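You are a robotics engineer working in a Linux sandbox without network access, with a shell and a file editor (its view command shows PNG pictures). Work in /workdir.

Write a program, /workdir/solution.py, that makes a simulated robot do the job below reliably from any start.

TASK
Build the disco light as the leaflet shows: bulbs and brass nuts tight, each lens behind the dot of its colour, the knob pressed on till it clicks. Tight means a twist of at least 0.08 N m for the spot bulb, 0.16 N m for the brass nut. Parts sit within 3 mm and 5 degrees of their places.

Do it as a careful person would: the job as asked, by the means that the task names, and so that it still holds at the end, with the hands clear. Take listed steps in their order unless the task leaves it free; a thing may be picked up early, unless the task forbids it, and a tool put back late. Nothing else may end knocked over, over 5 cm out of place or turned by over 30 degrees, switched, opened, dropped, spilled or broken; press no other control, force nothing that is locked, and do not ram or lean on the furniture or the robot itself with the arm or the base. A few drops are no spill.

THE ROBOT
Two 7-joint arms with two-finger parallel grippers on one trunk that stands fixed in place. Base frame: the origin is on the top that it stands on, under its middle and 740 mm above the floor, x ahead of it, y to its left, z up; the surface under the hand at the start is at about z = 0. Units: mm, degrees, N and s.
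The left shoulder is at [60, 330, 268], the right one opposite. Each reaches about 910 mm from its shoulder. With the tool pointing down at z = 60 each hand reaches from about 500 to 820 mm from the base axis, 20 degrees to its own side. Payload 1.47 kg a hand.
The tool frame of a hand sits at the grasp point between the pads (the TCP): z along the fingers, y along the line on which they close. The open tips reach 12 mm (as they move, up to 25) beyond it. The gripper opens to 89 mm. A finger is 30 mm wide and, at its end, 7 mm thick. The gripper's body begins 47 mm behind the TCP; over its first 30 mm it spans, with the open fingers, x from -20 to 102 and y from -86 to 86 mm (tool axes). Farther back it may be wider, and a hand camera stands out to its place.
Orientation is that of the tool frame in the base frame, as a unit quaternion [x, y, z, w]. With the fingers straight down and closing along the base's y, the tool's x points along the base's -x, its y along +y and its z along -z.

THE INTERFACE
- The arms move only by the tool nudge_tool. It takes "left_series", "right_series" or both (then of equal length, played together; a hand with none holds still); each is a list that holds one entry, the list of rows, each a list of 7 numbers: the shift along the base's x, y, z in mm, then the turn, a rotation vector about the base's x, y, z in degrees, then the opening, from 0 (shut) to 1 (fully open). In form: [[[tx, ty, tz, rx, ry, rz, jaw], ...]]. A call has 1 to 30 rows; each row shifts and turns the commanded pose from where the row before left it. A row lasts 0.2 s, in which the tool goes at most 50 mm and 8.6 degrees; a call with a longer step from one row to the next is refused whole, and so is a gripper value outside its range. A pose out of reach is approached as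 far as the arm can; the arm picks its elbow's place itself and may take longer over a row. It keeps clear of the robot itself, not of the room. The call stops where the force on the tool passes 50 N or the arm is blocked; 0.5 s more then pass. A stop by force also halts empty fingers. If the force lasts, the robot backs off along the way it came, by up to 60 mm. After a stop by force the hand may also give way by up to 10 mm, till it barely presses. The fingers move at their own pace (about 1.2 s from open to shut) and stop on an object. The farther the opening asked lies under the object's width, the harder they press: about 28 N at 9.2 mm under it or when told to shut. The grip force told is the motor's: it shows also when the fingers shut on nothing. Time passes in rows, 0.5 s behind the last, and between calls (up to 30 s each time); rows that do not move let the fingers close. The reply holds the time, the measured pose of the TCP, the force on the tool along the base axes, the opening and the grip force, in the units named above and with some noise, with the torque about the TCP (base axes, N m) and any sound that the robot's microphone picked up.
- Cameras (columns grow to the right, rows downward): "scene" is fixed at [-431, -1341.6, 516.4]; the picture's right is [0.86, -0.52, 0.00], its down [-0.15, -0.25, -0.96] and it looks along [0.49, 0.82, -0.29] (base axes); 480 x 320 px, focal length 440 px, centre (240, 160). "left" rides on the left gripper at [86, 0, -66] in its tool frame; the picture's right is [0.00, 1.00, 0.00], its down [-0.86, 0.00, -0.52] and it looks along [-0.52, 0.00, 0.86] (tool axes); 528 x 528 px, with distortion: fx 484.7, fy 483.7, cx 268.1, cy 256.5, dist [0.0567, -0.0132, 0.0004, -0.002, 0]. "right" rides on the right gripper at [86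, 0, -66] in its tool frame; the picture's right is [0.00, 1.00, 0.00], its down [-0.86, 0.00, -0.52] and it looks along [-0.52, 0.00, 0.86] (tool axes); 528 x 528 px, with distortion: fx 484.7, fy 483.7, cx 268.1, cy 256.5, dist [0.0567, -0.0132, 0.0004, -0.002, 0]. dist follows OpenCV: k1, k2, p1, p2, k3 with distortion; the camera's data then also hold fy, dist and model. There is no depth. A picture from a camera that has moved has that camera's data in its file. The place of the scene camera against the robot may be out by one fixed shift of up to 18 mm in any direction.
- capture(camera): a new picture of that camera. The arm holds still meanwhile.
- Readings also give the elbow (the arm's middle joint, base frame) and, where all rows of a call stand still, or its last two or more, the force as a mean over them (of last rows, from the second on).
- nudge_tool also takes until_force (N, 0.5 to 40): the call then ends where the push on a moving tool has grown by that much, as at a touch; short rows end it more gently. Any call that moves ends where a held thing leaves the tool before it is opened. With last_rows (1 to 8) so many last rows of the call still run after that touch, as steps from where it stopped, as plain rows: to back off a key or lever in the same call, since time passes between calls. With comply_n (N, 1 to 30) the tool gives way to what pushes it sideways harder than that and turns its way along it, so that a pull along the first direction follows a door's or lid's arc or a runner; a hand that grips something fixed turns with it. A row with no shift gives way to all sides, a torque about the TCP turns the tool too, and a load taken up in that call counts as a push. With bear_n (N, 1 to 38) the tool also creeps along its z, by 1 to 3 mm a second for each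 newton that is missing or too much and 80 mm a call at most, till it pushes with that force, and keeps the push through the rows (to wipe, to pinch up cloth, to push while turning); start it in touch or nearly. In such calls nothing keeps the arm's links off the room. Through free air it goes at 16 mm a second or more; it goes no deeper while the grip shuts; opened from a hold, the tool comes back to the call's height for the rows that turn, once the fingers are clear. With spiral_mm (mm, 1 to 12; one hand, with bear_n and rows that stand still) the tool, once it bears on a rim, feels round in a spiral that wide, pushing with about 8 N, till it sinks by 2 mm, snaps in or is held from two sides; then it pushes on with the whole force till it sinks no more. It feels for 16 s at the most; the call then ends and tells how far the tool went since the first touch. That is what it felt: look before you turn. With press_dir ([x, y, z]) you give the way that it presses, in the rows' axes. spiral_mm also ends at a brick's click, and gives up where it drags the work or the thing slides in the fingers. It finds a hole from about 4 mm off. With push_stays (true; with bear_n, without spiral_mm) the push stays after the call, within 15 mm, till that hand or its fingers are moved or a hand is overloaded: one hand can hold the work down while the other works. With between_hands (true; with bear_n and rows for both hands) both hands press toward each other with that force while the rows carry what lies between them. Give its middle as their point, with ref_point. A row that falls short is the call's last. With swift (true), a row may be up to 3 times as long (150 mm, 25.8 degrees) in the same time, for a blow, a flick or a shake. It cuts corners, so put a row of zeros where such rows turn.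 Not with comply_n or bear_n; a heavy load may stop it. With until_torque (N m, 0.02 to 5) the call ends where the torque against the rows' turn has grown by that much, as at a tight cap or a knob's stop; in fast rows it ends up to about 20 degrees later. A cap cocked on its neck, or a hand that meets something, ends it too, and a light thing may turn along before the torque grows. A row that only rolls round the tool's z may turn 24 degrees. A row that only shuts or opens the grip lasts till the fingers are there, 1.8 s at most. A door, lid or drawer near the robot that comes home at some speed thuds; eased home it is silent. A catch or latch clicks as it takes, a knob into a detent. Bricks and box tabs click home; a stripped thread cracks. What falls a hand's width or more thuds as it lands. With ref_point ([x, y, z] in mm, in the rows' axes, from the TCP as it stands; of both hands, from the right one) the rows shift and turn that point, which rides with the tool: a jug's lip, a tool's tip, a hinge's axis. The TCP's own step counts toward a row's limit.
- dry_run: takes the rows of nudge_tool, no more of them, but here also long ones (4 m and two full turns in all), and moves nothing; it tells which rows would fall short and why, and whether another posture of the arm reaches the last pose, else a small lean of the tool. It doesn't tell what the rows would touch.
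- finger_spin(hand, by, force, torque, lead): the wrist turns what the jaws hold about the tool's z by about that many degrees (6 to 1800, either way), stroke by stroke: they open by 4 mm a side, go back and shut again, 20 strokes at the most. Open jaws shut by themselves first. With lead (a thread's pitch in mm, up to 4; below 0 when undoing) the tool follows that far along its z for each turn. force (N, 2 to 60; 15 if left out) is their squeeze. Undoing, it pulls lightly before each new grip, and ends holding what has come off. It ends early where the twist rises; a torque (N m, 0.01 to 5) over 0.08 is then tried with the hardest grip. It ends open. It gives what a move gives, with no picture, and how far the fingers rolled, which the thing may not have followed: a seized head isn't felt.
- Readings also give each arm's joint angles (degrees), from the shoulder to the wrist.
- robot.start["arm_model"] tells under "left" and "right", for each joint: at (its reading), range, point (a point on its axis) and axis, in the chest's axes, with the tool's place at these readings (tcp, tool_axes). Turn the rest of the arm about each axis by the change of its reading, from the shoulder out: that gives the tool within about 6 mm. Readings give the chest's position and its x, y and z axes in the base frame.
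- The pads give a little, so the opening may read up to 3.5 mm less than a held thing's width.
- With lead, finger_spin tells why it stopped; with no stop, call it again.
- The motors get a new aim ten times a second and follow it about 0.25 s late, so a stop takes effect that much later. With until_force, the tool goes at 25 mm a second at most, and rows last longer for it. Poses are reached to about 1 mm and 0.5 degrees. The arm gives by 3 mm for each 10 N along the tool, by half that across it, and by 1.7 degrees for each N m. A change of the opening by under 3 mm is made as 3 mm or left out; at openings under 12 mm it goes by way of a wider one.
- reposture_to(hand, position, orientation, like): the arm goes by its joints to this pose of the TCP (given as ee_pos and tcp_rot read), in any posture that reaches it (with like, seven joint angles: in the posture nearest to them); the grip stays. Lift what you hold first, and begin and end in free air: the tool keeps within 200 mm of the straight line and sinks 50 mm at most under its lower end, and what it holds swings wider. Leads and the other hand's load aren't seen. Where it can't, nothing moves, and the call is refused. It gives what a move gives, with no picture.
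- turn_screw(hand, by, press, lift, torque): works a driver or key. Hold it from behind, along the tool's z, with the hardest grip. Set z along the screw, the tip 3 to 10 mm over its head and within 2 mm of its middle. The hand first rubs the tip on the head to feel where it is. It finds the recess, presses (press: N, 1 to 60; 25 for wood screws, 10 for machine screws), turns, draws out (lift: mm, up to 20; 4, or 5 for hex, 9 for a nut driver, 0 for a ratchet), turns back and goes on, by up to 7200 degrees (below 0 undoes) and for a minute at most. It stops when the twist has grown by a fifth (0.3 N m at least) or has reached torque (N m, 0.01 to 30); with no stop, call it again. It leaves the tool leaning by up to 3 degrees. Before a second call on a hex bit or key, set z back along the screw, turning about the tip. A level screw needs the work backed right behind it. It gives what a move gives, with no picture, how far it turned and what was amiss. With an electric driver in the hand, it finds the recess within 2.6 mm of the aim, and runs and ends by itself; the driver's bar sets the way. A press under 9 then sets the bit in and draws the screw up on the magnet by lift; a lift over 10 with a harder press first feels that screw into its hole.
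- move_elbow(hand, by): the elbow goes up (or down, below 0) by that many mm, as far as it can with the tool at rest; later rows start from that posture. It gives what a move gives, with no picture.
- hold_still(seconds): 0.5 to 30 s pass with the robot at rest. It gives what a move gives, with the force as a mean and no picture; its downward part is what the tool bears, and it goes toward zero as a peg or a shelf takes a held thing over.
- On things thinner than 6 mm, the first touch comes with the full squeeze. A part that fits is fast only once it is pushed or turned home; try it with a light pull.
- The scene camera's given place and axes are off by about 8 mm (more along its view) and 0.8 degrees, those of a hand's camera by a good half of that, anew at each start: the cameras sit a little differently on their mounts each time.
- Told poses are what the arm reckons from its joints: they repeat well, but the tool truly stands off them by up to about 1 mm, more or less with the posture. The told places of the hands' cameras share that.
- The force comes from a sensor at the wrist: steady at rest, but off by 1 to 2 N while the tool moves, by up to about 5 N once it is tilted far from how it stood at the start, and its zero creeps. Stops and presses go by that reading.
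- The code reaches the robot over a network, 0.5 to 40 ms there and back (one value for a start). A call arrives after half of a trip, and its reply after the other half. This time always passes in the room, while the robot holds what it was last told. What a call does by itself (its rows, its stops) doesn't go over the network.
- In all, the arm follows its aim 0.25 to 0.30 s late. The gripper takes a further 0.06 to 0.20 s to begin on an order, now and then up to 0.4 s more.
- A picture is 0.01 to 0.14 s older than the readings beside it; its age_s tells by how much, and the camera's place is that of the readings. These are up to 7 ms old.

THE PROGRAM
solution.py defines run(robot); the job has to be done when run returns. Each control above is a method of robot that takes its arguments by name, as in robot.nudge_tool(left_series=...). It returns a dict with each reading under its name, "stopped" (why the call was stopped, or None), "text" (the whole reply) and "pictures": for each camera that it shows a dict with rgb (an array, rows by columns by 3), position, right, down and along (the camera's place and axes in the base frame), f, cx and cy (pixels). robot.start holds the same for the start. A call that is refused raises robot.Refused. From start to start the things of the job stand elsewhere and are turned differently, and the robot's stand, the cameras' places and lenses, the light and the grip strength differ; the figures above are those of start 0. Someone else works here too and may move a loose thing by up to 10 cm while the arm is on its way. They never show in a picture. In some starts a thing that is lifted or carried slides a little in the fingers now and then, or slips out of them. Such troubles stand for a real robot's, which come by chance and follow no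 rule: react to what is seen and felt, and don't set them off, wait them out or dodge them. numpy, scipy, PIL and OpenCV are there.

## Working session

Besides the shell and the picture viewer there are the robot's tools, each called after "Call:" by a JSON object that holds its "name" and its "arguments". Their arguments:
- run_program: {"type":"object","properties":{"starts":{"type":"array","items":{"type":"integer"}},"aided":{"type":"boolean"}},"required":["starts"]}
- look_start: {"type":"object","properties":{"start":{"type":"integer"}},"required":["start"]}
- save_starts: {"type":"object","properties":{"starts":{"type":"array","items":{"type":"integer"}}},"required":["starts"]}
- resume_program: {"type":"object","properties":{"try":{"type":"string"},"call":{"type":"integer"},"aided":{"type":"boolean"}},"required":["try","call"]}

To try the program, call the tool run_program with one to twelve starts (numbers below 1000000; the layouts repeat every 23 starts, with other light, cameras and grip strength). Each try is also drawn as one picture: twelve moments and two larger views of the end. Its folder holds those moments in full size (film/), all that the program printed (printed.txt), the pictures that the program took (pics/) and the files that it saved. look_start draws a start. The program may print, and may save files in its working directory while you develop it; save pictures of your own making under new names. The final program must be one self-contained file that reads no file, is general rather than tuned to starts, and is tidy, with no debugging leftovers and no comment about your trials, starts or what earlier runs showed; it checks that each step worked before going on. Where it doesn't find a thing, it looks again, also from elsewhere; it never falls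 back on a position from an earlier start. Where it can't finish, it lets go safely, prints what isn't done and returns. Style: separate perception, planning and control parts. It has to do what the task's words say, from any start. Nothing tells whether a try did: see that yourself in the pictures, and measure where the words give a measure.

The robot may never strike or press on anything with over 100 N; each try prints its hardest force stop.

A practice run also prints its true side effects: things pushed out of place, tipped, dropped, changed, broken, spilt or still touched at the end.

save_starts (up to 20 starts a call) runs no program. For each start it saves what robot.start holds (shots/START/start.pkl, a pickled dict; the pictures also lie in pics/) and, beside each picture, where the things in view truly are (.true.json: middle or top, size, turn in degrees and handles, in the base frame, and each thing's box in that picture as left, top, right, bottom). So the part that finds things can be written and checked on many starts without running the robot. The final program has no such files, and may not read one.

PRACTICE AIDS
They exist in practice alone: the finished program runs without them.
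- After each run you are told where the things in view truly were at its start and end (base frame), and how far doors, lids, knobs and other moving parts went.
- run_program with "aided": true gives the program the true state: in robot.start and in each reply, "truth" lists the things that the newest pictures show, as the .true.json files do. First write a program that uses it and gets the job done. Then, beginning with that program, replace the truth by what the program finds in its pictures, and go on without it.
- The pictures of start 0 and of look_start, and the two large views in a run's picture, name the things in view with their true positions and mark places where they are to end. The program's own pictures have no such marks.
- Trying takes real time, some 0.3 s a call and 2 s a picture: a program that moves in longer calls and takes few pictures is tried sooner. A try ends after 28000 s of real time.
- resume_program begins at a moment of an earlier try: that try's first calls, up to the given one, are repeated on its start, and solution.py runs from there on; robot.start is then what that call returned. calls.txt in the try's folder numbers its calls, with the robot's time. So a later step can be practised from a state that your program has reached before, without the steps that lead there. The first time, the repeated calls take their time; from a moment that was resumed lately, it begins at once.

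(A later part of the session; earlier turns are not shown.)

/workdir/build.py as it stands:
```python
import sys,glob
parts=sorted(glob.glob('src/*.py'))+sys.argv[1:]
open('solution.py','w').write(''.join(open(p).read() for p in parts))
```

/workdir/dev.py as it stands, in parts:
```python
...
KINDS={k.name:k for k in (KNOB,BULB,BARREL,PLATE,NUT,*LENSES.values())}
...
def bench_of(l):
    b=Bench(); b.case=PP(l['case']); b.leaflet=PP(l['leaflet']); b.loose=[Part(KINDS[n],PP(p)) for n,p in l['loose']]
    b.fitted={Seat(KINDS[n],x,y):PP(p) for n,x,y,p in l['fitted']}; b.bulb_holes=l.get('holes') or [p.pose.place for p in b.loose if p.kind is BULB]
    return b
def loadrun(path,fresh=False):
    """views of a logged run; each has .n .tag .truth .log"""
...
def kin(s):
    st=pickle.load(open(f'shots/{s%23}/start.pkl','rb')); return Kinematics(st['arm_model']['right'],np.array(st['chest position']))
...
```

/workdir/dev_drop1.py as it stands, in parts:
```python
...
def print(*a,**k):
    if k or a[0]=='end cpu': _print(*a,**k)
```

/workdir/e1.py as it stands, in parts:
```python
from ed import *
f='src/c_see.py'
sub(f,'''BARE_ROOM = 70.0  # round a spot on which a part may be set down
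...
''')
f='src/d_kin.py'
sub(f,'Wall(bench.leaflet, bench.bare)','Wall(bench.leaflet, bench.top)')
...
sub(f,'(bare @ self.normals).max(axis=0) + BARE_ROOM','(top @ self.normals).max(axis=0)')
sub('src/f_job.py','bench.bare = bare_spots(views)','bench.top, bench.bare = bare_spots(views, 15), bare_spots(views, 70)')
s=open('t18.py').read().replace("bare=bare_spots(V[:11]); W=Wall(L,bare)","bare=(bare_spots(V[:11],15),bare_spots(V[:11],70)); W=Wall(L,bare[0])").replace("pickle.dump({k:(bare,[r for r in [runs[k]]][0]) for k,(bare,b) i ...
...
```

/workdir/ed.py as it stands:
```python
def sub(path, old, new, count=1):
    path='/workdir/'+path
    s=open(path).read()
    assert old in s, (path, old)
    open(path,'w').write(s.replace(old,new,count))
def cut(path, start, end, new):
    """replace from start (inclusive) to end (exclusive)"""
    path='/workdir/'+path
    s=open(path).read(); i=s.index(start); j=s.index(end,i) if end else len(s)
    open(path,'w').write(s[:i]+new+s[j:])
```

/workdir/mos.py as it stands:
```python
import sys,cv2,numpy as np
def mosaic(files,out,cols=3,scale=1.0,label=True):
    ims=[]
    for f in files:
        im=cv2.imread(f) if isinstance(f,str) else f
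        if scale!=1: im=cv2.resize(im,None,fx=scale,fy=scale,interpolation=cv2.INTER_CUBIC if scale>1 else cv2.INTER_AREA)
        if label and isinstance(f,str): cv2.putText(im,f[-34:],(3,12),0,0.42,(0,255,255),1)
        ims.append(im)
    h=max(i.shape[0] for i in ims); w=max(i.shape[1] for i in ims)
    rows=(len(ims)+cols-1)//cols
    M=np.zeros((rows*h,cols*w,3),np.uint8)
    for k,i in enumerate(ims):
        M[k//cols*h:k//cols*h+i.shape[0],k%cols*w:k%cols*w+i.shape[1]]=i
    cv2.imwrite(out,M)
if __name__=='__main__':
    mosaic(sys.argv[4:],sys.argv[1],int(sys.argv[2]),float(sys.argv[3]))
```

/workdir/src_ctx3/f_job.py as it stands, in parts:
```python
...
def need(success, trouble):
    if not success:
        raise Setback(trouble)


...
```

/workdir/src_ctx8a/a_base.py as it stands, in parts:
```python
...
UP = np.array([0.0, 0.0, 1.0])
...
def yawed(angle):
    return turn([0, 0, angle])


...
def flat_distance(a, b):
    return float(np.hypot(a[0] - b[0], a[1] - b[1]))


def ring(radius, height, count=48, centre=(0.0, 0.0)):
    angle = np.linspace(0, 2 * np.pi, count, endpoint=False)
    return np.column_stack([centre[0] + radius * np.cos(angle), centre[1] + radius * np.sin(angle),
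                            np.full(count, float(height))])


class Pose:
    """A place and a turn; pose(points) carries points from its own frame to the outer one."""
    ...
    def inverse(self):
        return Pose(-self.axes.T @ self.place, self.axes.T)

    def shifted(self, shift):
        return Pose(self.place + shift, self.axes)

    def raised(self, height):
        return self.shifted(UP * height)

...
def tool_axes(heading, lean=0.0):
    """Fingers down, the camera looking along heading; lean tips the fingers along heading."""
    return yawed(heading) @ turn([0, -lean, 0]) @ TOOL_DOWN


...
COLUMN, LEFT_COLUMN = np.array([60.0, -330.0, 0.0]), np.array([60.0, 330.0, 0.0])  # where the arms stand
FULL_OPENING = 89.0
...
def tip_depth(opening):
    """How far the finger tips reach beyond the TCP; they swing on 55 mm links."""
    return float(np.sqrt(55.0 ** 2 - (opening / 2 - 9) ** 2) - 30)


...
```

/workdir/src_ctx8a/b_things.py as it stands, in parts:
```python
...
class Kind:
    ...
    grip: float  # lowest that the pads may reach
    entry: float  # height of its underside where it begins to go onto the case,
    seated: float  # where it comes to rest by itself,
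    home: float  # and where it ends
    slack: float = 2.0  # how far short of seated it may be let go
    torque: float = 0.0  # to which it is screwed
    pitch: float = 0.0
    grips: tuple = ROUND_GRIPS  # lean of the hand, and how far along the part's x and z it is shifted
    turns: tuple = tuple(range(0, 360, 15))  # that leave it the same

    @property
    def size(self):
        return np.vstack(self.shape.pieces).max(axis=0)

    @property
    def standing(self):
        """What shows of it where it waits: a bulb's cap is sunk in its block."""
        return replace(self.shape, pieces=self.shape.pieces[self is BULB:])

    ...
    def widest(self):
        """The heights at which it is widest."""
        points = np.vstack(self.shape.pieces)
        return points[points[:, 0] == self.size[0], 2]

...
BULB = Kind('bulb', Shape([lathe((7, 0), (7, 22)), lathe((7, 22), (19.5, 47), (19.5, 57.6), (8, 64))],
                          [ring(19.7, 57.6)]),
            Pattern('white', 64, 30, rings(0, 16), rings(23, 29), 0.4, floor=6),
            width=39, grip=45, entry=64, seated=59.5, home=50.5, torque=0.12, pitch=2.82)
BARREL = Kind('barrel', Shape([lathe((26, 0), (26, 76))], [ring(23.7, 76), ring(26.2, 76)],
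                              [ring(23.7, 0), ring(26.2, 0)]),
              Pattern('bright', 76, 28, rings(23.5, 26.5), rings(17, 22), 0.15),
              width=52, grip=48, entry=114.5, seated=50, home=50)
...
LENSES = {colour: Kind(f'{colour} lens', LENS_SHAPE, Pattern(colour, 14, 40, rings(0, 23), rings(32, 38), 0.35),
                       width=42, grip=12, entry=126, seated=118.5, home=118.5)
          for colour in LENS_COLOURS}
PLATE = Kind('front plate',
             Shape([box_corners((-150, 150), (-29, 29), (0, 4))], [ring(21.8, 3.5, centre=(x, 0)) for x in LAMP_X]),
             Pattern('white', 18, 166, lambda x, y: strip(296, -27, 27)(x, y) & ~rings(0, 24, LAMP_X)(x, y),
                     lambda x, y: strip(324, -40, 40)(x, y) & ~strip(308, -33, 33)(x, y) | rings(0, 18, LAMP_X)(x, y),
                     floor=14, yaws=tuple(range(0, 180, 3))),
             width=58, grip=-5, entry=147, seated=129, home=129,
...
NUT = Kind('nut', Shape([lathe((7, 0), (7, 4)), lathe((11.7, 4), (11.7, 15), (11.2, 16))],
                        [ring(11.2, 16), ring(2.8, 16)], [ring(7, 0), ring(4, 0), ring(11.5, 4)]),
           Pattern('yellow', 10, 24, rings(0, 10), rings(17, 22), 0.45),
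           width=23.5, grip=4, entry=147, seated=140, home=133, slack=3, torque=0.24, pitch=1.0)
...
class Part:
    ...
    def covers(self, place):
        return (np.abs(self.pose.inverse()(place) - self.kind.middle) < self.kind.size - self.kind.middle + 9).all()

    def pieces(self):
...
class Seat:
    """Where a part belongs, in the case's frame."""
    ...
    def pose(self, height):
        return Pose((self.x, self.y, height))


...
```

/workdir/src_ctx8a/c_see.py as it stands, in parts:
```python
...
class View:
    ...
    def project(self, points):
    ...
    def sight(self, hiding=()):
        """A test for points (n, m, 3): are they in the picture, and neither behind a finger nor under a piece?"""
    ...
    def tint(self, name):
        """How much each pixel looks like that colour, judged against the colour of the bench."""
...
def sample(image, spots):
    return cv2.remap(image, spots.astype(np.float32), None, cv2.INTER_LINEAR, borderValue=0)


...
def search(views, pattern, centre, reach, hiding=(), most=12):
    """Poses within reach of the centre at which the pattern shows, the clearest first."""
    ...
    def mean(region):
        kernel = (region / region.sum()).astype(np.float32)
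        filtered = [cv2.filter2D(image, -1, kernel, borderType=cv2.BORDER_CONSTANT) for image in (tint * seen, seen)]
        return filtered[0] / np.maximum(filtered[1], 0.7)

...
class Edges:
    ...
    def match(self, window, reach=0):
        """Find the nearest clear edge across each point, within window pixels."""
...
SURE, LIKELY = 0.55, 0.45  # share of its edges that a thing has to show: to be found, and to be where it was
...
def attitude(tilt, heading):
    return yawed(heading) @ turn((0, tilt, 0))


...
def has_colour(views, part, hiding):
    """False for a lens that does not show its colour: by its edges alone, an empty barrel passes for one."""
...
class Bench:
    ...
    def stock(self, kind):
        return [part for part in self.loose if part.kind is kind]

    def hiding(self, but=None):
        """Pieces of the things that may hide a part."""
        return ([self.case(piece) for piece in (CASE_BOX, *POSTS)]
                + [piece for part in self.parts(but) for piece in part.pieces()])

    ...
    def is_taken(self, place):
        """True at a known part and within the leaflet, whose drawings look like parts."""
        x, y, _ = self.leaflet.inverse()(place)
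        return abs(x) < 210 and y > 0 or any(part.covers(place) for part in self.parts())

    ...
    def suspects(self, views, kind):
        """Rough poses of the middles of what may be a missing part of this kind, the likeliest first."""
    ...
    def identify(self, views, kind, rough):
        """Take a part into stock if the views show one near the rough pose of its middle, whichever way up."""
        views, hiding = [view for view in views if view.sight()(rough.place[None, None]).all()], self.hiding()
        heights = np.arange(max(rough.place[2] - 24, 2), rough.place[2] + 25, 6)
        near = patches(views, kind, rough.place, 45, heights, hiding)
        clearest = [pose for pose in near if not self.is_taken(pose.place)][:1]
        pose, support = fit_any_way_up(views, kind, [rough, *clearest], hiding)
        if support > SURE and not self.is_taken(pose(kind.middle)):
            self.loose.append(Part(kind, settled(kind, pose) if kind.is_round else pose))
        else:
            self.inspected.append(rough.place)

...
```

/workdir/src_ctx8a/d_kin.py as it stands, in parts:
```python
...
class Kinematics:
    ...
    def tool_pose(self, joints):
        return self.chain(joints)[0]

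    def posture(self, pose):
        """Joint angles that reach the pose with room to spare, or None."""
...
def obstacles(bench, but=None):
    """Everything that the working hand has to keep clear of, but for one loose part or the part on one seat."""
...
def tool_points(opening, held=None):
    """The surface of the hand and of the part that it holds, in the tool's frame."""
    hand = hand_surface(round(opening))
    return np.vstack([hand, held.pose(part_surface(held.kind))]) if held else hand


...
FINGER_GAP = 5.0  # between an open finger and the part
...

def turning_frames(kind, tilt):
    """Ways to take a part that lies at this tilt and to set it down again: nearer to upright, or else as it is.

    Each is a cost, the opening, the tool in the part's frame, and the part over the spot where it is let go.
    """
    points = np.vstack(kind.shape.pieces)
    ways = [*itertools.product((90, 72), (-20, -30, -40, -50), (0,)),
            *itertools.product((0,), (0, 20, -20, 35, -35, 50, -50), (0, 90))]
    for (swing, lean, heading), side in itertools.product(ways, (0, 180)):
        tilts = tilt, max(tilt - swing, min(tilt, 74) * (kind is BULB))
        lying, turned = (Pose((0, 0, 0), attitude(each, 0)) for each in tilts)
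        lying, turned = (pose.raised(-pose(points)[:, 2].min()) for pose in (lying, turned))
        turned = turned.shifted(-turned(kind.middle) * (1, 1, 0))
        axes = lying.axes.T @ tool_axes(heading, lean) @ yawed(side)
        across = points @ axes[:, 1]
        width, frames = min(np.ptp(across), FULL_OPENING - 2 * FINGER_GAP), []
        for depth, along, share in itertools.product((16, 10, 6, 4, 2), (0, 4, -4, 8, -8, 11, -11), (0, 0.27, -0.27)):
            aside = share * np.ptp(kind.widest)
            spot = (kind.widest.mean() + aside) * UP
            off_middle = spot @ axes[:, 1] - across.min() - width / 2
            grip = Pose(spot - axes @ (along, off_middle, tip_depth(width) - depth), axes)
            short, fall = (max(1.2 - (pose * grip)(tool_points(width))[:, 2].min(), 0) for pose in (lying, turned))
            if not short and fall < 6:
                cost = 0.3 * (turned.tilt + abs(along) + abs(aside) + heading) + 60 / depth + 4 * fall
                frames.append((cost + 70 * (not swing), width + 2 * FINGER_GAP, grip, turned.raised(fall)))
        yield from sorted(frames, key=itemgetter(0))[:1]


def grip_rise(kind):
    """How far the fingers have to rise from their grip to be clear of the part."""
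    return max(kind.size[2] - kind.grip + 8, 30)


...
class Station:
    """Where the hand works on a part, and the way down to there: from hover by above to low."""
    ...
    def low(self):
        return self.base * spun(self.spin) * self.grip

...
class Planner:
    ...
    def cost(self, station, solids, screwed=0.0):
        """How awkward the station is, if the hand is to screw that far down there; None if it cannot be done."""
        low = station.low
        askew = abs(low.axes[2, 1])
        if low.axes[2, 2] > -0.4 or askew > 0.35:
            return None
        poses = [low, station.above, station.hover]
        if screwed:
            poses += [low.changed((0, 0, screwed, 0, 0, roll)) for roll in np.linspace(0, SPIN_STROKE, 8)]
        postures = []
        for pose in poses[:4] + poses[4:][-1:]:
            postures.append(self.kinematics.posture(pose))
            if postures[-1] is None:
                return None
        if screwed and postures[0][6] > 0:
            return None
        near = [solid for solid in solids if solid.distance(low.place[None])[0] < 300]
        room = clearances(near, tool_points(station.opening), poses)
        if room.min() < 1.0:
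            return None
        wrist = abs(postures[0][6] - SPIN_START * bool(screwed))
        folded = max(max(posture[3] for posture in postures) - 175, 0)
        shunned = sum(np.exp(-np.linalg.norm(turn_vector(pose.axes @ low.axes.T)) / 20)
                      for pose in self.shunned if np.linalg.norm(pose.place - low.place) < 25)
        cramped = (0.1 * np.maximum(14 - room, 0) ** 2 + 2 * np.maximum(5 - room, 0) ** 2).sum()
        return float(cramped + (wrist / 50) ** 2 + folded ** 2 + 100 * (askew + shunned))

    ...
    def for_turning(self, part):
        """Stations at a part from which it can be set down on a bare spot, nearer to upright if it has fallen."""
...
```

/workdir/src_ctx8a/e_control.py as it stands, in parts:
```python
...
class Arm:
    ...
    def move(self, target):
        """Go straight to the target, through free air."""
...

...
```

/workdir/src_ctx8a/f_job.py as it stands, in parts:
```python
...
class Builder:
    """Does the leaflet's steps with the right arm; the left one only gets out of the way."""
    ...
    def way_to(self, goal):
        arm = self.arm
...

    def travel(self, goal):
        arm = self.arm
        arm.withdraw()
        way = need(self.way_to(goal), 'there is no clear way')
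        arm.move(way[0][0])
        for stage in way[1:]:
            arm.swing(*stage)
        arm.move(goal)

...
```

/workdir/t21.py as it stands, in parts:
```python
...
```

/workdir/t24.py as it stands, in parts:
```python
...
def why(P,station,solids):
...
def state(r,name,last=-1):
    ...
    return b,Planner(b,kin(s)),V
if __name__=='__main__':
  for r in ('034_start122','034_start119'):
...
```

```bash
cd /workdir && for f in runs/02[5-9]*/spy.txt runs/03*/spy.txt; do grep -B6 "SETBACK.*slipped" $f | python3 -c "
import sys,re
L=sys.stdin.read().split('\n'); f='$f'[5:-8]
for i,l in enumerate(L):
    if 'SETBACK' in l and 'slipped' in l:
        p=[x for x in L[:i] if ' t=' in x and 'p=[' in x]
        if p and ('left the tool' in p[-1] or float(re.search(r'w=([\d.]+)',p[-1])[1])<float(re.search(r'w=([\d.]+)',p[-2])[1])-4 if len(p)>1 else 0):
            g=lambda x:re.search(r'p=\[(.*?)\]',x)[1]
            print(f,re.search(r'the (.*) slipped',l)[1],p[-1].split()[3][-28:],'|',g(p[-2]) if len(p)>1 else '','->',g(p[-1]))
"; done
```

```text
027_start12 barrel fetch>withdraw>move | 611.0, -304.1, 70.8 -> 611.3, -304.4, 106.6
027_start6 knob t_back>set_down>descend>feel | 179.8, -268.4, 64.7 -> 178.3, -274.5, 51.1
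027_start6 blue lens put_on>go_over>travel>swing | 248.8, -572.8, 151.5 -> 306.2, -497.1, 188.2
027_start6 nut fetch>withdraw>move | 140.2, -449.0, 63.8 -> 161.3, -480.9, 139.5
029_start24 red lens >put_on>go_over>travel>swing | 286.7, -664.8, 150.6 -> 354.2, -593.3, 172.1
029_start28 barrel _build>fetch>withdraw>move | 400.1, -469.3, 107.4 -> 400.5, -469.2, 149.2
029_start28 front plate _build>fetch>withdraw>move | 436.1, 99.1, 60.5 -> 435.8, 99.4, 77.4
029_start41 nut _build>fetch>withdraw>move | 192.5, -499.5, 60.6 -> 202.0, -511.4, 145.6
030_start28 nut _build>fetch>withdraw>move | 170.1, -514.7, 62.0 -> 178.2, -527.4, 144.7
032_start27 barrel _build>fetch>withdraw>move | 358.7, -475.9, 106.3 -> 358.3, -476.0, 191.0
032_start31 front plate _build>fetch>withdraw>move | 326.1, 104.7, 60.8 -> 325.7, 104.5, 145.5
032_start31 nut _build>fetch>withdraw>move | 132.5, -480.2, 63.1 -> 145.3, -506.9, 142.6
032_start38 knob _build>put_on>descend>move | 220.7, -477.1, 229.1 -> 263.9, -284.5, 187.1
032_start38 barrel >put_on>go_over>travel>swing | 358.1, -671.2, 191.4 -> 358.0, -671.6, 191.2
032_start38 front plate _build>fetch>withdraw>move | 368.2, 126.9, 59.9 -> 367.7, 126.5, 74.2
033_start107 knob fetch>leave>withdraw>move | 136.7, -430.0, 65.0 -> 140.1, -438.1, 77.6
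033_start109 barrel fetch>leave>withdraw>move | 450.4, -496.6, 106.7 -> 450.6, -495.7, 191.8
033_start110 barrel fetch>leave>withdraw>move | 393.7, -553.0, 106.5 -> 393.9, -553.5, 191.6
033_start110 red lens fetch>leave>withdraw>move | 334.6, -656.3, 65.8 -> 334.0, -655.4, 107.3
033_start111 barrel fetch>leave>withdraw>move | 461.1, -431.9, 70.7 -> 460.9, -432.7, 107.2
033_start114 barrel fetch>leave>withdraw>move | 320.2, -424.4, 107.2 -> 319.8, -424.3, 125.9
034_start120 barrel ld>fetch>leave>withdraw>move | 462.7, -639.8, 106.7 -> 463.2, -640.5, 192.6
034_start122 front plate ld>fetch>leave>withdraw>move | 29.0, 120.1, 62.9 -> 44.3, 104.0, 145.6
```

```bash
cd /workdir && cat > t25.py <<'EOF'
exec(open('t24.py').read().split("if __name__")[0])
from collections import Counter
for r,name in (('034_start118','knob'),('034_start120','knob')):
    b,P,V=state(r,name); part=b.stock(KINDS[name])[0]; print(r,part.middle,part.pose.yaw,part.pose.tilt,'in case',b.case.inverse()(part.middle),part.pose.yaw-b.case.yaw,'r',flat_distance(part.middle,COLUMN))
    solids=obstacles(b,part)
    for cost,opening,grip,turned in sorted(turning_frames(part.kind,part.pose.tilt),key=itemgetter(0)):
        w=[why(P,Station(part.pose,grip,opening,45,True,part,spin=s),solids) for s in part.kind.turns]
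        c=Counter(x.split('@')[0] for x in w); best=max([int(x.split(':')[-1]) for x in w if 'hit' in x],default=None)
        print(f'{cost:.0f} tilt {turned.tilt:.0f}',dict(c),best)
EOF
python3 t25.py 2>&1 | cut -c1-150 | awk 'NR<14 || /034/ || /ok/ || / -?[01]$/'
```

```text
034_start118 [ 276.58 -389.35    9.84] -179.2215511951915 176.60158173318737 in case [129.55 -81.08   9.84] -98.63345811722546 r 224.56724524323715
45 tilt 105 {'hit17': 15, 'reach-low': 9} -7
46 tilt 87 {'hit17': 15, 'reach-low': 9} -5
47 tilt 105 {'reach-low': 24} None
48 tilt 105 {'reach-low': 24} None
48 tilt 105 {'hit17': 15, 'hit32': 2, 'reach-low': 7} -8
49 tilt 105 {'reach-low': 17, 'hit17': 7} -6
49 tilt 105 {'hit17': 14, 'hit32': 2, 'reach-low': 8} -6
52 tilt 105 {'hit15': 1, 'hit17': 14, 'hit32': 2, 'hit0': 2, 'reach-low': 5} -11
55 tilt 87 {'hit17': 14, 'hit32': 2, 'reach-low': 8} -6
60 tilt 105 {'reach-low': 15, 'hit17': 9} -5
64 tilt 87 {'hit17': 15, 'hit32': 2, 'reach-low': 7} -8
67 tilt 87 {'reach-low': 24} None
034_start120 [ 247.93 -369.51    9.97] 102.27327978570825 93.70132990530028 in case [102.76 -90.45   9.97] 181.03068674572967 r 192.03395643327497
158 tilt 94 {'hit17': 2, 'hit20': 1, 'reach-low': 5, 'flat': 15, 'hit15': 1} -1
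```

```bash
cd /workdir && cat > e2.py <<'EOF'
from ed import *
cut('src/d_kin.py','def turning_frames(kind, tilt):','def grip_rise','''def turning_frames(kind, tilt):
    """Ways to take a part that lies at this tilt and to set it down again: nearer to upright, or else as it is.

    Each is a cost, the opening, the tool in the part's frame, and the part over the spot where it is let go.
    """
    points = np.vstack(kind.shape.pieces)
    ways = [*itertools.product(kind.swings, (-20, -30, -40, -48, -62), (0,)),
            *itertools.product((0,), (0, 20, -20, 35, -35, 50, -50), (0, 90))]
    for (swing, lean, heading), side, alongs in itertools.product(ways, (0, 180), ((0, 4, -4), (8, 11), (-8, -11))):
        tilts = tilt, max(tilt - swing, min(tilt, 74) * (kind is BULB))
        lying, turned = (Pose((0, 0, 0), attitude(each, 0)) for each in tilts)
        lying, turned = (pose.raised(-pose(points)[:, 2].min()) for pose in (lying, turned))
        turned = turned.shifted(-turned(kind.middle) * (1, 1, 0))
        axes = lying.axes.T @ tool_axes(heading, lean) @ yawed(side)
        across = points @ axes[:, 1]
        width, frames = min(np.ptp(across), FULL_OPENING - 2 * FINGER_GAP), []
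        for depth, along, share in itertools.product((16, 10, 6, 4, 2), alongs, (0, 0.27, -0.27)):
            aside = share * np.ptp(kind.widest)
            spot = (kind.widest.mean() + aside) * UP
            off_middle = spot @ axes[:, 1] - across.min() - width / 2
            grip = Pose(spot - axes @ (along, off_middle, tip_depth(width) - depth), axes)
            short, fall = (max(1.2 - (pose * grip)(tool_points(width))[:, 2].min(), 0) for pose in (lying, turned))
            if not short and fall < 6:
                cost = 0.3 * (turned.tilt + abs(along) + abs(aside) + heading) + 60 / depth + 4 * fall
                frames.append((cost + 70 * (not swing), width + 2 * FINGER_GAP, grip, turned.raised(fall)))
        yield from sorted(frames, key=itemgetter(0))[:1]


''')
sub('src/b_things.py','''    turns: tuple = tuple(range(0, 360, 15))  # that leave it the same
''','''    turns: tuple = tuple(range(0, 360, 15))  # that leave it the same
    swings: tuple = (90, 72)  # by which it may be turned over at one go without rolling back
''')
sub('src/b_things.py',"width=42, grip=12, entry=126, seated=118.5, home=118.5)","width=42, grip=12, entry=126, seated=118.5, home=118.5, swings=(110,))")
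sub('src/b_things.py','''        return (np.abs(self.pose.inverse()(place) - self.kind.middle) < self.kind.size - self.kind.middle + 9).all()
''','''        reach = self.kind.size - self.kind.middle + (9, 9, 9 if self.kind.is_round else 3)
        return (np.abs(self.pose.inverse()(place) - self.kind.middle) < reach).all()
''')
sub('src/d_kin.py','''        folded = max(max(posture[3] for posture in postures) - 175, 0)
''','''        folded = max(max(posture[3] for posture in postures) - 175, 0)
        locked = max(20 - min(np.hypot(posture[1], posture[5]) for posture in postures), 0)  # two pairs of axes in line
''')
sub('src/d_kin.py',"+ folded ** 2 + 100","+ folded ** 2 + locked ** 2 + 100")
sub('src/f_job.py','''        way = need(self.way_to(goal), 'there is no clear way')
        arm.move(way[0][0])
        for stage in way[1:]:
''','''        while True:  # the arm picks its own posture as it backs off, so the way may have to be planned again
            (first, posture), *stages = need(self.way_to(goal), 'there is no clear way')
            arm.move(first)
            if np.abs(arm.joints - posture).max() < 20:
                break
        for stage in stages:
''')
EOF
python3 e2.py && python3 build.py && awk 'length>120{print FILENAME": "FNR": "length}' src/*.py; cat t22.py
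```

```text
# Monte Carlo: can a fallen part be dealt with?
exec(open('t21.py').read().split("if __name__")[0])
BARE=pickle.load(open('v/bare.pkl','rb')); rng=np.random.default_rng(int(sys.argv[1])); N=int(sys.argv[2])
CASES={'knob':(90,180,0),'nut':(90,180,0),'barrel':(90,0),'green lens':(113,180,0),'bulb':(74,180),'red lens':(113,180)}
names=sys.argv[3].split(',') if len(sys.argv)>3 else list(CASES)
for n in range(N):
    k=int(rng.integers(23)); (top,bare),log=BARE[k]; b=bench_of(log); b.top,b.bare=top,bare; name=names[n%len(names)]; kind=KINDS[name]
    seats=seats_in_order(LENS_COLOURS); seat=[s for s in seats if s.kind is kind][-1]
    for s in seats[:seats.index(seat)]: b.loose.remove(b.stock(s.kind)[rng.integers(len(b.stock(s.kind)))]); b.fitted[s]=s.pose(s.kind.home)
    part=b.stock(kind)[0]; b.loose.remove(part); tilt=rng.choice(CASES[name],p=np.array([3,1,1])[:len(CASES[name])]/sum([3,1,1][:len(CASES[name])])); pts=np.vstack(kind.shape.pieces)
    S=[s for s in obstacles(b)[1:] if not getattr(s,'skin',0) in (67,64)]
    while True:
        ax=attitude(tilt,rng.uniform(0,360)); c=part.pose.place+np.r_[rng.normal(0,55,2),0]
        pose=Pose(c-ax@kind.middle,ax); pose=pose.raised(-pose(pts)[:,2].min())
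        if clearances(S,part_surface(kind),[pose]).min()>0: break
    part=Part(kind,settled(kind,pose)); b.loose.append(part); P=Planner(b,kin(k)); t0=time.time()
    g=next(P.for_taking(seat),None); how='take'
    if not g: g=next(P.for_turning(part),None); how='turn'
    if g and how=='turn': how+=f' ->{(g.sequel.low*g.grip.inverse()).tilt:.0f} w{g.opening-10:.0f}'
    print(k,name,tilt,f'r {flat_distance(part.middle,COLUMN):.0f} room {clearances(S,part_surface(kind),[pose]).min():.0f}',f'{how} {g.cost:.0f}+{g.sequel.cost:.0f}' if g else 'NONE',f'{time.time()-t0:.0f}s',flush=True)
```

```bash
cd /workdir && cat > t26.py <<'EOF'
exec(open('dev.py').read())
import ast
out=[];lock=[]
for f in sorted(glob.glob('runs/03[34]*/spy.txt')):
    s=int(f.split('start')[1].split('/')[0]); K=kin(s); L=open(f).read().split('\n')
    for a,b in zip(L,L[1:]):
        if 'q=[' not in a or 'make_room' in a: continue
        q=np.array(ast.literal_eval(re.search(r'q=(\[.*?\])',a)[1]),float)
        if 'feel' in a: lock.append((np.hypot(q[1],q[5]),f[5:-8],a.split()[0],a.split()[3][-30:],q[[1,2,5]]))
        if 'travel>move' in a and 'swing' in b:
            p=K.posture(K.tool_pose(q)); out.append((999 if p is None else np.abs(p-q).max(),f[5:-8],a.split()[0],q))
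d=np.array([o[0] for o in out]); print(len(d),np.percentile(d,[50,90,99]),(d>20).sum())
for o in sorted(out,key=lambda o:-o[0])[:6]: print(o)
print(len(lock),sum(l[0]<20 for l in lock))
for o in sorted(lock,key=lambda o:o[0])[:12]: print(o)
EOF
OMP_NUM_THREADS=1 python3 t26.py; (OMP_NUM_THREADS=1 timeout 500 python3 t22.py 1 30 > v/mc1.txt & OMP_NUM_THREADS=1 timeout 500 python3 t22.py 2 30 > v/mc2.txt; wait; cat v/mc1.txt v/mc2.txt | cut -c1-70 | paste - - | column -t -s$'\t')
```

```text
71 [  1.48   5.63 123.25] 2
(np.float64(137.44764286013492), '034_start121', '139', array([  55.,   60., -137.,  166.,   56.,   54.,  -48.]))
(np.float64(117.16710652166843), '034_start121', '143', array([  26.,   48., -114.,  157.,   35.,   69.,    8.]))
(np.float64(8.709890780500942), '034_start121', '111', array([ 60.,  -6.,   8., 103.,   4.,  78., -32.]))
(np.float64(7.089293322604419), '034_start122', '657', array([ 79., -20.,   5., 135.,  16.,  57., -57.]))
(np.float64(6.948022565927714), '034_start115', '1026', array([-24.,   4.,   7., 117.,  -4.,  66., -23.]))
(np.float64(6.603958468404244), '033_start111', '62', array([-82.,  -6.,  -7., 144.,  17.,  89.,  16.]))
1670 4
(np.float64(8.54400374531753), '034_start121', '134', 'ke_ready>lay_down>descend>feel', array([ -8., -18.,  -3.]))
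(np.float64(10.770329614269007), '034_start116', '737', 'ke_ready>lay_down>descend>feel', array([-10., -11.,  -4.]))
(np.float64(12.083045973594572), '034_start121', '135', 'ke_ready>lay_down>descend>feel', array([  -5., -120.,  -11.]))
(np.float64(15.811388300841896), '034_start116', '739', 'ke_ready>lay_down>descend>feel', array([  5., -53., -15.]))
(np.float64(21.2602916254693), '034_start122', '652', '_build>fetch>descend>feel', array([14.,  9., 16.]))
(np.float64(21.93171219946131), '033_start99', '378', 'fetch>descend>feel', array([ 9.,  8., 20.]))
(np.float64(21.93171219946131), '033_start99', '380', 'fetch>descend>feel', array([15.,  6., 16.]))
(np.float64(21.93171219946131), '034_start122', '649', '_build>fetch>descend>feel', array([ 9.,  7., 20.]))
(np.float64(22.090722034374522), '033_start105', '387', 'fetch>descend>feel', array([-2., -1., 22.]))
(np.float64(22.360679774997898), '033_start102', '397', 'fetch>descend>feel', array([-4.,  0., 22.]))
(np.float64(22.360679774997898), '034_start117', '534', '_build>fetch>descend>feel', array([-4., -1., 22.]))
(np.float64(22.47220505424423), '033_start110', '503', 'fetch>descend>feel', array([-8., -3., 21.]))bash: column: command not found
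```

```bash
cd /workdir && cat v/mc1.txt v/mc2.txt | sed 's/ room / m/' | paste - - 
```

```text
10 knob 0 r 112 m37 take 41+2 4s	11 nut 90 r 396 m154 turn ->18 w23 87+30 7s
18 barrel 0 r 518 m112 take 0+1 0s	17 green lens 113 r 304 m72 turn ->3 w52 43+41 4s
12 bulb 74 r 89 m3 NONE 7s	10 red lens 180 r 223 m30 turn ->70 w52 52+25 5s
5 knob 90 r 217 m29 turn ->18 w21 91+12 6s	11 nut 90 r 427 m221 turn ->18 w23 45+44 8s
11 barrel 90 r 538 m57 turn ->0 w52 15+1 13s	19 green lens 113 r 210 m22 turn ->113 w52 113+3 6s
21 bulb 74 r 406 m34 take 22+7 3s	16 red lens 180 r 376 m169 turn ->70 w52 59+10 5s
20 knob 0 r 123 m48 take 17+2 2s	3 nut 90 r 109 m36 turn ->90 w23 134+25 6s
4 barrel 90 r 337 m7 turn ->90 w52 101+0 4s	15 green lens 113 r 259 m38 turn ->113 w52 109+1 5s
14 bulb 180 r 381 m19 turn ->108 w39 53+8 15s	5 red lens 113 r 375 m71 turn ->3 w52 43+41 4s
5 knob 90 r 200 m10 turn ->18 w21 88+41 7s	8 nut 0 r 274 m198 take 9+1 2s
16 barrel 90 r 384 m8 turn ->18 w52 21+0 6s	3 green lens 0 r 162 m13 take 8+7 3s
8 bulb 74 r 367 m1 NONE 8s	0 red lens 113 r 356 m113 turn ->3 w52 43+41 4s
1 knob 90 r 246 m20 turn ->90 w21 132+8 9s	13 nut 90 r 329 m181 turn ->90 w23 123+14 10s
1 barrel 0 r 341 m12 take 0+1 1s	18 green lens 113 r 244 m15 turn ->113 w52 112+1 6s
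3 bulb 74 r 214 m39 take 29+6 3s	2 red lens 180 r 340 m12 turn ->70 w52 59+10 6s
19 knob 90 r 112 m36 NONE 4s	6 nut 90 r 178 m100 turn ->90 w23 123+14 9s
12 barrel 90 r 469 m16 turn ->90 w76 128+0 12s	13 green lens 113 r 383 m26 turn ->113 w52 109+1 6s
17 bulb 74 r 537 m46 turn ->74 w39 109+11 9s	1 red lens 113 r 532 m245 turn ->3 w52 44+41 5s
15 knob 90 r 116 m40 turn ->90 w19 158+21 5s	8 nut 180 r 221 m145 turn ->108 w23 79+44 6s
8 barrel 90 r 437 m102 turn ->0 w52 17+1 12s	11 green lens 113 r 413 m55 turn ->113 w52 109+1 7s
11 bulb 74 r 146 m28 turn ->74 w39 135+9 9s	18 red lens 113 r 442 m126 turn ->3 w52 43+41 4s
17 knob 90 r 85 m9 NONE 4s	10 nut 90 r 262 m146 turn ->18 w23 45+44 6s
4 barrel 0 r 381 m28 take 0+1 0s	17 green lens 113 r 262 m46 turn ->113 w52 113+1 8s
1 bulb 180 r 392 m6 turn ->108 w39 54+16 16s	11 red lens 113 r 447 m38 turn ->113 w52 109+1 6s
2 knob 90 r 294 m36 turn ->90 w21 116+8 6s	2 nut 180 r 264 m188 turn ->108 w23 79+44 6s
16 barrel 90 r 475 m68 turn ->0 w52 8+11 5s	14 green lens 0 r 103 m12 take 88+5 4s
10 bulb 180 r 152 m56 turn ->108 w39 52+17 13s	14 red lens 113 r 374 m28 turn ->3 w52 49+41 5s
17 knob 180 r 137 m29 turn ->108 w21 134+41 13s	0 nut 180 r 116 m39 turn ->108 w23 79+44 5s
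1 barrel 90 r 398 m8 turn ->18 w52 25+0 9s	15 green lens 113 r 325 m46 turn ->3 w52 43+41 5s
22 bulb 180 r 518 m18 turn ->108 w39 53+15 17s	19 red lens 113 r 459 m167 turn ->113 w52 109+1 8s
```

```bash
cd /workdir && cat > t27.py <<'EOF'
exec(open('dev.py').read())
import itertools as it
for r in sorted(glob.glob('runs/03[24]_*')):
    V,cam=loadrun(r); cam.is_calibrated=True; done=set(); out=[]
    for key,g in it.groupby(V,key=lambda v:v.tag.endswith('survey>look_from')):
        g=list(g)
        if not key or len(g)<9 or not g[0].log['case']: continue
        g=g[:11]; l=g[-1].log; b=bench_of(l); T=[t for v in g for t in v.truth]
        for s in [s for s in b.fitted if s.kind is BARREL]:
            for c,k in LENSES.items():
                seat=Seat(k,s.x,s.y); pose=b.case*seat.pose(k.home); ts=[t for t in T if t['name']==k.name]
                if not ts: continue
                d=np.linalg.norm(pose((0,0,14))-ts[0]['centre'])
                if d>170 or (c,s.x,round(d/20)) in done or (d>5 and ts[0]['centre'][2]>120): continue
                done.add((c,s.x,round(d/20)))
                points=pose(np.vstack([ring(8,28.5),ring(15,26.5)]))[None]; H=b.hiding()
                t=[sample(v.tint(c),v.project(points))[v.sight(H)(points)] for v in g]
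                out.append(f'{c[0]}{d:.0f}:{np.concatenate(t).mean():.2f}')
    print(r[5:],' '.join(out),flush=True)
EOF
OMP_NUM_THREADS=1 python3 t27.py
```

```text
032_start27 
032_start29 b1:0.51 g1:0.80 r1:0.67
032_start31 b1:0.58 r1:0.70 g143:0.00 g143:0.00
032_start33 b2:0.50 g1:0.78 r1:0.70
032_start36 b1:0.62 g1:0.75 r1:0.57
032_start38 b1:0.40 g1:0.78 r1:0.62
034_start115 g1:0.63 r2:0.66
034_start116 b1:0.48 g1:0.83 r1:0.72
034_start117 b1:0.58 g2:0.86 r1:0.73
034_start118 b0:0.56 g1:0.85 r1:0.74
034_start119 b1:0.48 g2:0.81 r1:0.65
034_start120 b1:0.54 g1:0.74 r1:0.71
034_start121 b1:0.45 g1:0.69 r2:0.67
034_start122 b1:0.60 g1:0.73 r1:0.57
```

```bash
cd /workdir && grep -H -A4 "DROP.*lens" runs/032_*/printed.txt runs/031_*/printed.txt | cut -c6-130 | head -40
```

```text
032_start29/printed.txt:DROP red lens put_on>go_over>travel>swing call 579 at [ 372.4 -476.   194.6] thud
032_start29/printed.txt-   SETBACK ('the red lens slipped out of the fingers',) _build>put_on>go_over>travel>swing call 580
032_start29/printed.txt-   inspect red lens [ 323. -559.   14.] 6 views: z 15 tilt 0 (0) off 0.8
032_start29/printed.txt-DROP nut fetch>withdraw call 684 at [ 141.1 -536.9   88.7] None
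032_start29/printed.txt-   SETBACK ('the nut slipped out of the fingers',) _build>fetch>withdraw>move call 685

032_start31/printed.txt:DROP green lens put_on>go_over>travel>swing call 410 at [ 305.5 -244.8  254.3] None
032_start31/printed.txt-   SETBACK ('the green lens slipped out of the fingers',) _build>put_on>go_over>travel>swing call 411
032_start31/printed.txt-! 478 t=953.2 nudge _build>fetch>withdraw>move p=[325.7, 104.5, 145.5] F=[0.7, 0.6, 0.5] w=46.8 g=0.0
032_start31/printed.txt-   SETBACK ('the front plate slipped out of the fingers',) _build>fetch>withdraw>move call 478
032_start31/printed.txt-   inspect front plate [322. 104.  16.] 17 views: z 16 tilt 0 (0) off 0.5

032_start33/printed.txt:DROP green lens put_on>go_over>travel>swing call 472 at [ 351.7 -309.2  241.8] None
032_start33/printed.txt-   SETBACK ('the green lens slipped out of the fingers',) _build>put_on>go_over>travel>swing call 473
032_start33/printed.txt-   inspect green lens [ 334. -374.  144.] 6 views: z 157 tilt 15 (14) off 0.5
032_start33/printed.txt-! 605 t=1232.6 nudge _build>put_on>go_over>travel>swing p=[310.4, -538.9, 172.1] F=[-0.1, -0.4, 0.0] 
032_start33/printed.txt-DROP nut put_on>go_over>travel>swing call 605 at [ 310.4 -538.9  172.1] thud
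```

```bash
cd /workdir && cat > t28.py <<'EOF'
exec(open('dev.py').read())
V,cam=loadrun('032_start31'); g=[v for v in V if 411<v.n<445 and 'survey' in v.tag][:11]; b=bench_of(g[-1].log); print(g[0].log['seat'],len(g))
k=KINDS[g[0].log['seat'][0]]; seat=Seat(k,*g[0].log['seat'][1:]); pose=b.case*seat.pose(k.home)
print(pose.place,{(tuple(t['centre']),t['tilt']) for v in g for t in v.truth if t['name']==k.name})
points=pose(np.vstack([ring(8,28.5),ring(15,26.5)]))[None]; H=b.hiding()
t=[sample(v.tint('green'),v.project(points))[v.sight(H)(points)] for v in g]; print([round(float(x.mean()),2) for x in t if len(x)],np.concatenate(t).mean())
EOF
OMP_NUM_THREADS=1 python3 t28.py
```

```text
('green lens', 0, 20) 11
[ 305.79 -243.47  118.33] {((312.0, -270.0, 140.0), 11)}
[0.26, 0.64] 0.45322415
```

```bash
cd /workdir && cat > e2.py <<'EOF'
from ed import *
sub('src/b_things.py',"self.kind.size - self.kind.middle + (9, 9, 9 if self.kind.is_round else 3)","self.kind.size - self.kind.middle + (9, 9, 3)")
sub('src/c_see.py',"if support > SURE and not self.is_taken(pose(kind.middle)):","if support > SURE and not self.is_taken(pose(kind.middle)) and has_colour(views, Part(kind, pose), hiding):")
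EOF
python3 e2.py && python3 build.py && awk 'length>120{print FILENAME": "FNR": "length}' src/*.py
cat > t29.py <<'EOF'
exec(open('dev.py').read())
# replay logged inspections: t29.py run name [max]
def inspections(r):
    V,cam=loadrun(r); cam.is_calibrated=True; last=0
    for l in open(f'runs/{r}/spy.txt'):
        m=re.match(r'(\d+) capture',l)
        if m: last=int(m[1])
        m=re.match(r'   inspect (.*?) \[(.*?)\] (\d+) views: (.*)',l)
        if m:
            i=[v.n for v in V].index(last); n=min(int(m[3]),6)
            yield KINDS[m[1]],Pose([float(x) for x in m[2].split()]),V[i-n+1:i+1],m[4]
if __name__=='__main__':
  for spec in sys.argv[1:]:
    r,name,most=spec.split(',')
    for kind,rough,views,was in [x for x in inspections(r) if name in x[0].name][:int(most)]:
        b=bench_of(views[-1].log); n=len(b.loose); b.identify(views,kind,rough); msg='nothing'
        if len(b.loose)>n:
            p=b.loose[-1]; msg=f'{p.middle} tilt {p.pose.tilt:.0f}'
        print(r,kind.name,rough.place,was,'->',msg,flush=True)
EOF
export OMP_NUM_THREADS=1; (python3 t29.py 034_start122,lens,3 034_start115,lens,3 > v/o1.txt 2>&1 & python3 t29.py 034_start116,lens,3 032_start33,lens,1 034_start120,nut,2 > v/o2.txt 2>&1; wait; cat v/o1.txt v/o2.txt)
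```

```text
034_start122 blue lens [ 360. -236.  144.] nothing -> [ 362.72 -236.73  132.83] tilt 0
034_start122 blue lens [-162. -252.   14.] nothing -> nothing
034_start122 blue lens [ 366. -234.  144.] nothing -> [ 362.67 -236.48  132.95] tilt 0
034_start115 blue lens [ 476. -534.   14.] z 13 tilt 176 (180) off 1.0 -> [ 476.76 -530.09   13.42] tilt 176
034_start115 green lens [ 265. -484.   14.] z 15 tilt 0 (0) off 1.1 -> [ 265.54 -483.83   14.54] tilt 0
034_start115 blue lens [ 362. -576.   26.] z 13 tilt 176 (180) off 0.7 -> [ 388.3  -535.04   13.39] tilt 176
034_start116 red lens [ 284. -669.   14.] z 14 tilt 0 (0) off 0.8 -> [ 284.57 -669.59   14.39] tilt 0
034_start116 red lens [ 232. -628.   14.] z 14 tilt 0 (0) off 1.3 -> [ 232.   -628.22   14.26] tilt 0
034_start116 red lens [ 216. -643.   14.] z 14 tilt 0 (0) off 0.6 -> [ 215.47 -643.01   14.42] tilt 0
032_start33 green lens [ 334. -374.  144.] z 157 tilt 15 (14) off 0.5 -> [ 334.73 -370.61  156.99] tilt 15
034_start120 nut [ 702. -648.    8.] z 14 tilt 95 (0) off 483.8 -> [ 714.34 -648.02  -19.24] tilt 52
034_start120 nut [ 294. -310.  138.] nothing -> nothing
```

```bash
cd /workdir && cat > t30.py <<'EOF'
exec(open('t24.py').read().split("if __name__")[0])
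V,cam=loadrun('034_start120'); cam.is_calibrated=True
g=[v for v in V if 848<v.n<880 and v.tag.endswith('survey>look_from')]; nxt=[v for v in V if v.n>g[-1].n][0]; b=bench_of(nxt.log); print(len(g),[p.kind.name for p in b.loose])
b.loose=[p for p in b.loose if p.kind is not NUT]
print([s.place for s in b.suspects(g,NUT)])
for r,name in (('034_start118','knob'),('034_start120','knob')):
    b,P,V=state(r,name); part=b.stock(KINDS[name])[0]; t0=time.time()
    for g in list(P.for_turning(part))[:2]: print(r,f'{g.cost:.0f}+{g.sequel.cost:.0f} open {g.opening:.0f} dir',g.low.axes[:,2],'tilt',round((g.sequel.low*g.grip.inverse()).tilt),P.kinematics.posture(g.low),g.sequel.base.place,time.time()-t0)
EOF
OMP_NUM_THREADS=1 python3 t30.py
cat > dev_plate.py <<'EOF'

# ---- dev: plate only, at a given offset ----
_seats0=seats_in_order
def seats_in_order(c): return [s for s in _seats0(c) if s.kind is PLATE]
_mk0=Builder.make_room
def _mk(self):
    k=int(abs(self.arm.robot.start['right_joint angles'][0])*10+abs(self.arm.robot.start['left_joint angles'][0])*10)
    PLATE.grips=tuple(itertools.product((0,15,-15),(OFFSET,-OFFSET),(0,6))); print('offset',OFFSET); _mk0(self)
Builder.make_room=_mk
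OFFSET=112
EOF
python3 build.py dev_log.py dev_plate.py
```

```text
11 ['knob']
[array([ 368., -358.,  138.]), array([ 294., -310.,  138.]), array([424., 208.,   8.]), array([454., 214.,   8.]), array([428., 178.,   8.]), array([446.,  -6.,   8.]), array([434., 112.,   8.]), array([ 306., -374.,  138.]), array([440.,  54.,   8.])]
034_start118 181+7 open 31 dir [ 0.   -0.02 -1.  ] tilt 177 [-16.38 -24.14   0.48 179.84  -1.51  23.95 149.69] [ 172. -666.    0.] 12.131945133209229
034_start120 173+44 open 30 dir [-0.17 -0.03 -0.98] tilt 94 [-10.47 -24.89   1.1  176.88  -5.04  37.41 -19.43] [ 124. -714.    0.] 3.398958444595337
034_start120 181+39 open 30 dir [-0.17 -0.03 -0.98] tilt 94 [-10.49 -24.91   1.1  176.89  -5.04  37.42 160.56] [ 124. -714.    0.] 3.4006857872009277
```

Call:
{"name": "run_program", "arguments": {"starts": [122,119], "aided": true}}

```text
start 122: the program ran to its end; ended at 670 s after 291 calls; force stops 0; side effects: none; picture: runs/035_start122/film.png
truly, at the start (base frame, mm): disco light case middle [303.0, -187.0, 73.0], turned -55.0 degrees; lamp barrel middle [520.0, -282.0, 38.0], turned 15.0 degrees; red lens middle [598.0, -427.0, 14.0], turned 15.0 degrees; lamp barrel middle [608.0, -315.0, 38.0], turned 24.0 degrees; green lens middle [450.0, -345.0, 14.0], turned 51.0 degrees; lamp barrel middle [695.0, -385.0, 38.0], turned 40.0 degrees; blue lens middle [423.0, -435.0, 14.0], turned 26.0 degrees; front plate middle [62.0, 84.0, 16.0], turned -47.0 degrees; spot bulb middle [-3.0, -142.0, 38.0], turned 62.0 degrees; spot bulb middle [50.0, -170.0, 38.0], turned 62.0 degrees; spot bulb middle [103.0, -199.0, 38.0], turned 62.0 degrees; brass nut middle [285.0, -431.0, 8.0], turned 32.0 degrees;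 brass nut middle [521.0, -492.0, 8.0], turned 48.0 degrees; speed knob middle [377.0, -389.0, 10.0], turned 9.0 degrees; leaflet middle [506.0, -23.0, 133.0], turned -48.0 degrees
truly, at the end (base frame, mm): disco light case middle [303.0, -187.0, 73.0], turned -55.0 degrees; lamp barrel middle [520.0, -282.0, 38.0], turned 15.0 degrees; red lens middle [598.0, -427.0, 14.0], turned 15.0 degrees; lamp barrel middle [608.0, -315.0, 38.0], turned 24.0 degrees; green lens middle [450.0, -345.0, 14.0], turned 51.0 degrees; lamp barrel middle [695.0, -385.0, 38.0], turned 40.0 degrees; blue lens middle [423.0, -435.0, 14.0], turned 26.0 degrees; front plate middle [61.0, 86.0, 16.0], turned -47.0 degrees; spot bulb middle [-3.0, -142.0, 38.0], turned 62.0 degrees; spot bulb middle [50.0, -170.0, 38.0], turned 62.0 degrees; spot bulb middle [103.0, -199.0, 38.0], turned 62.0 degrees; brass nut middle [285.0, -431.0, 8.0], turned 32.0 degrees; brass nut middle [521.0, -492.0, 8.0], turned 48.0 degrees; speed knob middle [377.0, -389.0, 10.0], turned 9.0 degrees; filter packet middle [205.0, 460.0, 15.0], turned -40.0 degrees
offset 112
SB the hand met something on its way to the fron 57
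SB the hand met something on its way to the fron 105
   hard front plate 146
SB the hand met something on its way to the fron 150
   hard front plate 183
SB the hand met something on its way to the fron 193
   hard front plate 246
SB the hand met something on its way to the fron 240
   hard front plate 288
SB the hand met something on its way to the fron 284
Stopped: the hand met something on its way to the front plate
Not done: front plate
end cpu 387 pictures 85

start 119: the program ran to its end; ended at 433 s after 279 calls; force stops 0; side effects: none; picture: runs/035_start119/film.png
truly, at the start (base frame, mm): disco light case middle [256.0, -251.0, 73.0], turned -80.0 degrees; lamp barrel middle [359.0, -476.0, 38.0], turned 5.0 degrees; red lens middle [149.0, -600.0, 14.0], turned 8.0 degrees; lamp barrel middle [361.0, -552.0, 38.0], turned 8.0 degrees; green lens middle [274.0, -465.0, 14.0], turned 2.0 degrees; lamp barrel middle [403.0, -635.0, 38.0], turned 3.0 degrees; blue lens middle [278.0, -597.0, 14.0], turned 17.0 degrees; front plate middle [448.0, 100.0, 16.0], turned -112.0 degrees; spot bulb middle [186.0, 119.0, 38.0], turned -4.0 degrees; spot bulb middle [182.0, 59.0, 38.0], turned -4.0 degrees; spot bulb middle [178.0, -1.0, 38.0], turned -4.0 degrees; brass nut middle [155.0, -514.0, 8.0], turned -29.0 degrees; brass nut middle [79.0, -538.0, 8.0], turned 18.0 degrees; speed knob middle [214.0, -465.0, 10.0], turned 15.0 degrees; plate rest middle [448.0, 100.0, 7.0], turned -112.0 degrees; leaflet middle [567.0, -344.0, 133.0], turned -91.0 degrees
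truly, at the end (base frame, mm): disco light case middle [256.0, -251.0, 73.0], turned -80.0 degrees; lamp barrel middle [359.0, -476.0, 38.0], turned 5.0 degrees; red lens middle [149.0, -600.0, 14.0], turned 8.0 degrees; lamp barrel middle [361.0, -552.0, 38.0], turned 8.0 degrees; green lens middle [274.0, -465.0, 14.0], turned 2.0 degrees; lamp barrel middle [403.0, -635.0, 38.0], turned 3.0 degrees; blue lens middle [278.0, -597.0, 14.0], turned 17.0 degrees; front plate middle [449.0, 103.0, 16.0], turned -112.0 degrees; spot bulb middle [186.0, 119.0, 38.0], turned -4.0 degrees; spot bulb middle [182.0, 59.0, 38.0], turned -4.0 degrees; spot bulb middle [178.0, -1.0, 38.0], turned -4.0 degrees; brass nut middle [155.0, -514.0, 8.0], turned -29.0 degrees; brass nut middle [79.0, -538.0, 8.0], turned 18.0 degrees; speed knob middle [214.0, -465.0, 10.0], turned 15.0 degrees
offset 112
SB the hand met something on its way to the fron 55
SB the hand met something on its way to the fron 98
SB the hand met something on its way to the fron 142
SB the hand met something on its way to the fron 184
SB the hand met something on its way to the fron 229
SB the hand met something on its way to the fron 273
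Stopped: the hand met something on its way to the front plate
Not done: front plate
end cpu 113 pictures 85
```

```bash
cd /workdir && grep "^5[3-5] " runs/035_start119/spy.txt | cut -c1-200; python3 - <<'EOF'
exec(open('dev.py').read())
V,cam=loadrun('034_start119')
vs=[v for v in V if 445<v.n<470 and 'survey' in v.tag]
t=[t for v in vs for t in v.truth if t['name']=='plate rest'][0]; print(t)
P=Pose([*t['centre'][:2],0],yawed(t['yaw']))
x,y=np.meshgrid(np.arange(-200,200,.5),np.arange(-70,70,.5)); ims=[]
for v in vs:
    if v.sight()(P(np.array([[[-150,0,14.],[150,0,14]]]))).all():
        im=sample(v.rgb,v.project(P(np.dstack([x,y,x*0+14]))))[...,::-1]; im=(255*(im/255)**0.7).astype('u1').copy()
        for k in range(-150,151,25): cv2.line(im,(400+2*k,0),(400+2*k,10 if k%50 else 20),(0,255,255),1)
        ims.append(im)
cv2.imwrite('v/a.png',np.vstack(ims[:2]))
EOF
```

```text
53 capture fetch>look
54 t=79.8 nudge fetch>descend>move p=[489.2, 204.1, 60.5] F=[0.0, -0.2, -0.2] w=68.1 g=0.1 q=[50, 54, 1, 63, -1, 62, -16]  
55 t=82.0 nudge fetch>descend>feel p=[490.3, 204.3, 33.4] F=[-0.6, -0.2, 0.5] w=68.1 g=0.5 q=[50, 57, 2, 62, -2, 61, -16]  stopped in row 7 (right hand): the force on the tool changed by as much as wa
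{'name': 'plate rest', 'centre': [448.0, 100.0, 7.0], 'size': [232.0, 80.0, 14.0], 'yaw': -112.0, 'tilt': 0, 'foot_top_z': [0.0, 14.0]}
```

View /workdir/v/a.png

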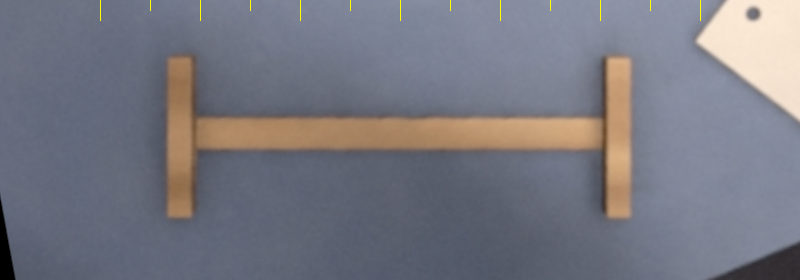

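```bash
cd /workdir && sed -i 's/(0,6))); print/(6,))); print/' dev_plate.py && sed -i 's/^OFFSET=112/OFFSET=110/' dev_plate.py && python3 build.py dev_log.py dev_plate.py
```

```text
(no output)
```

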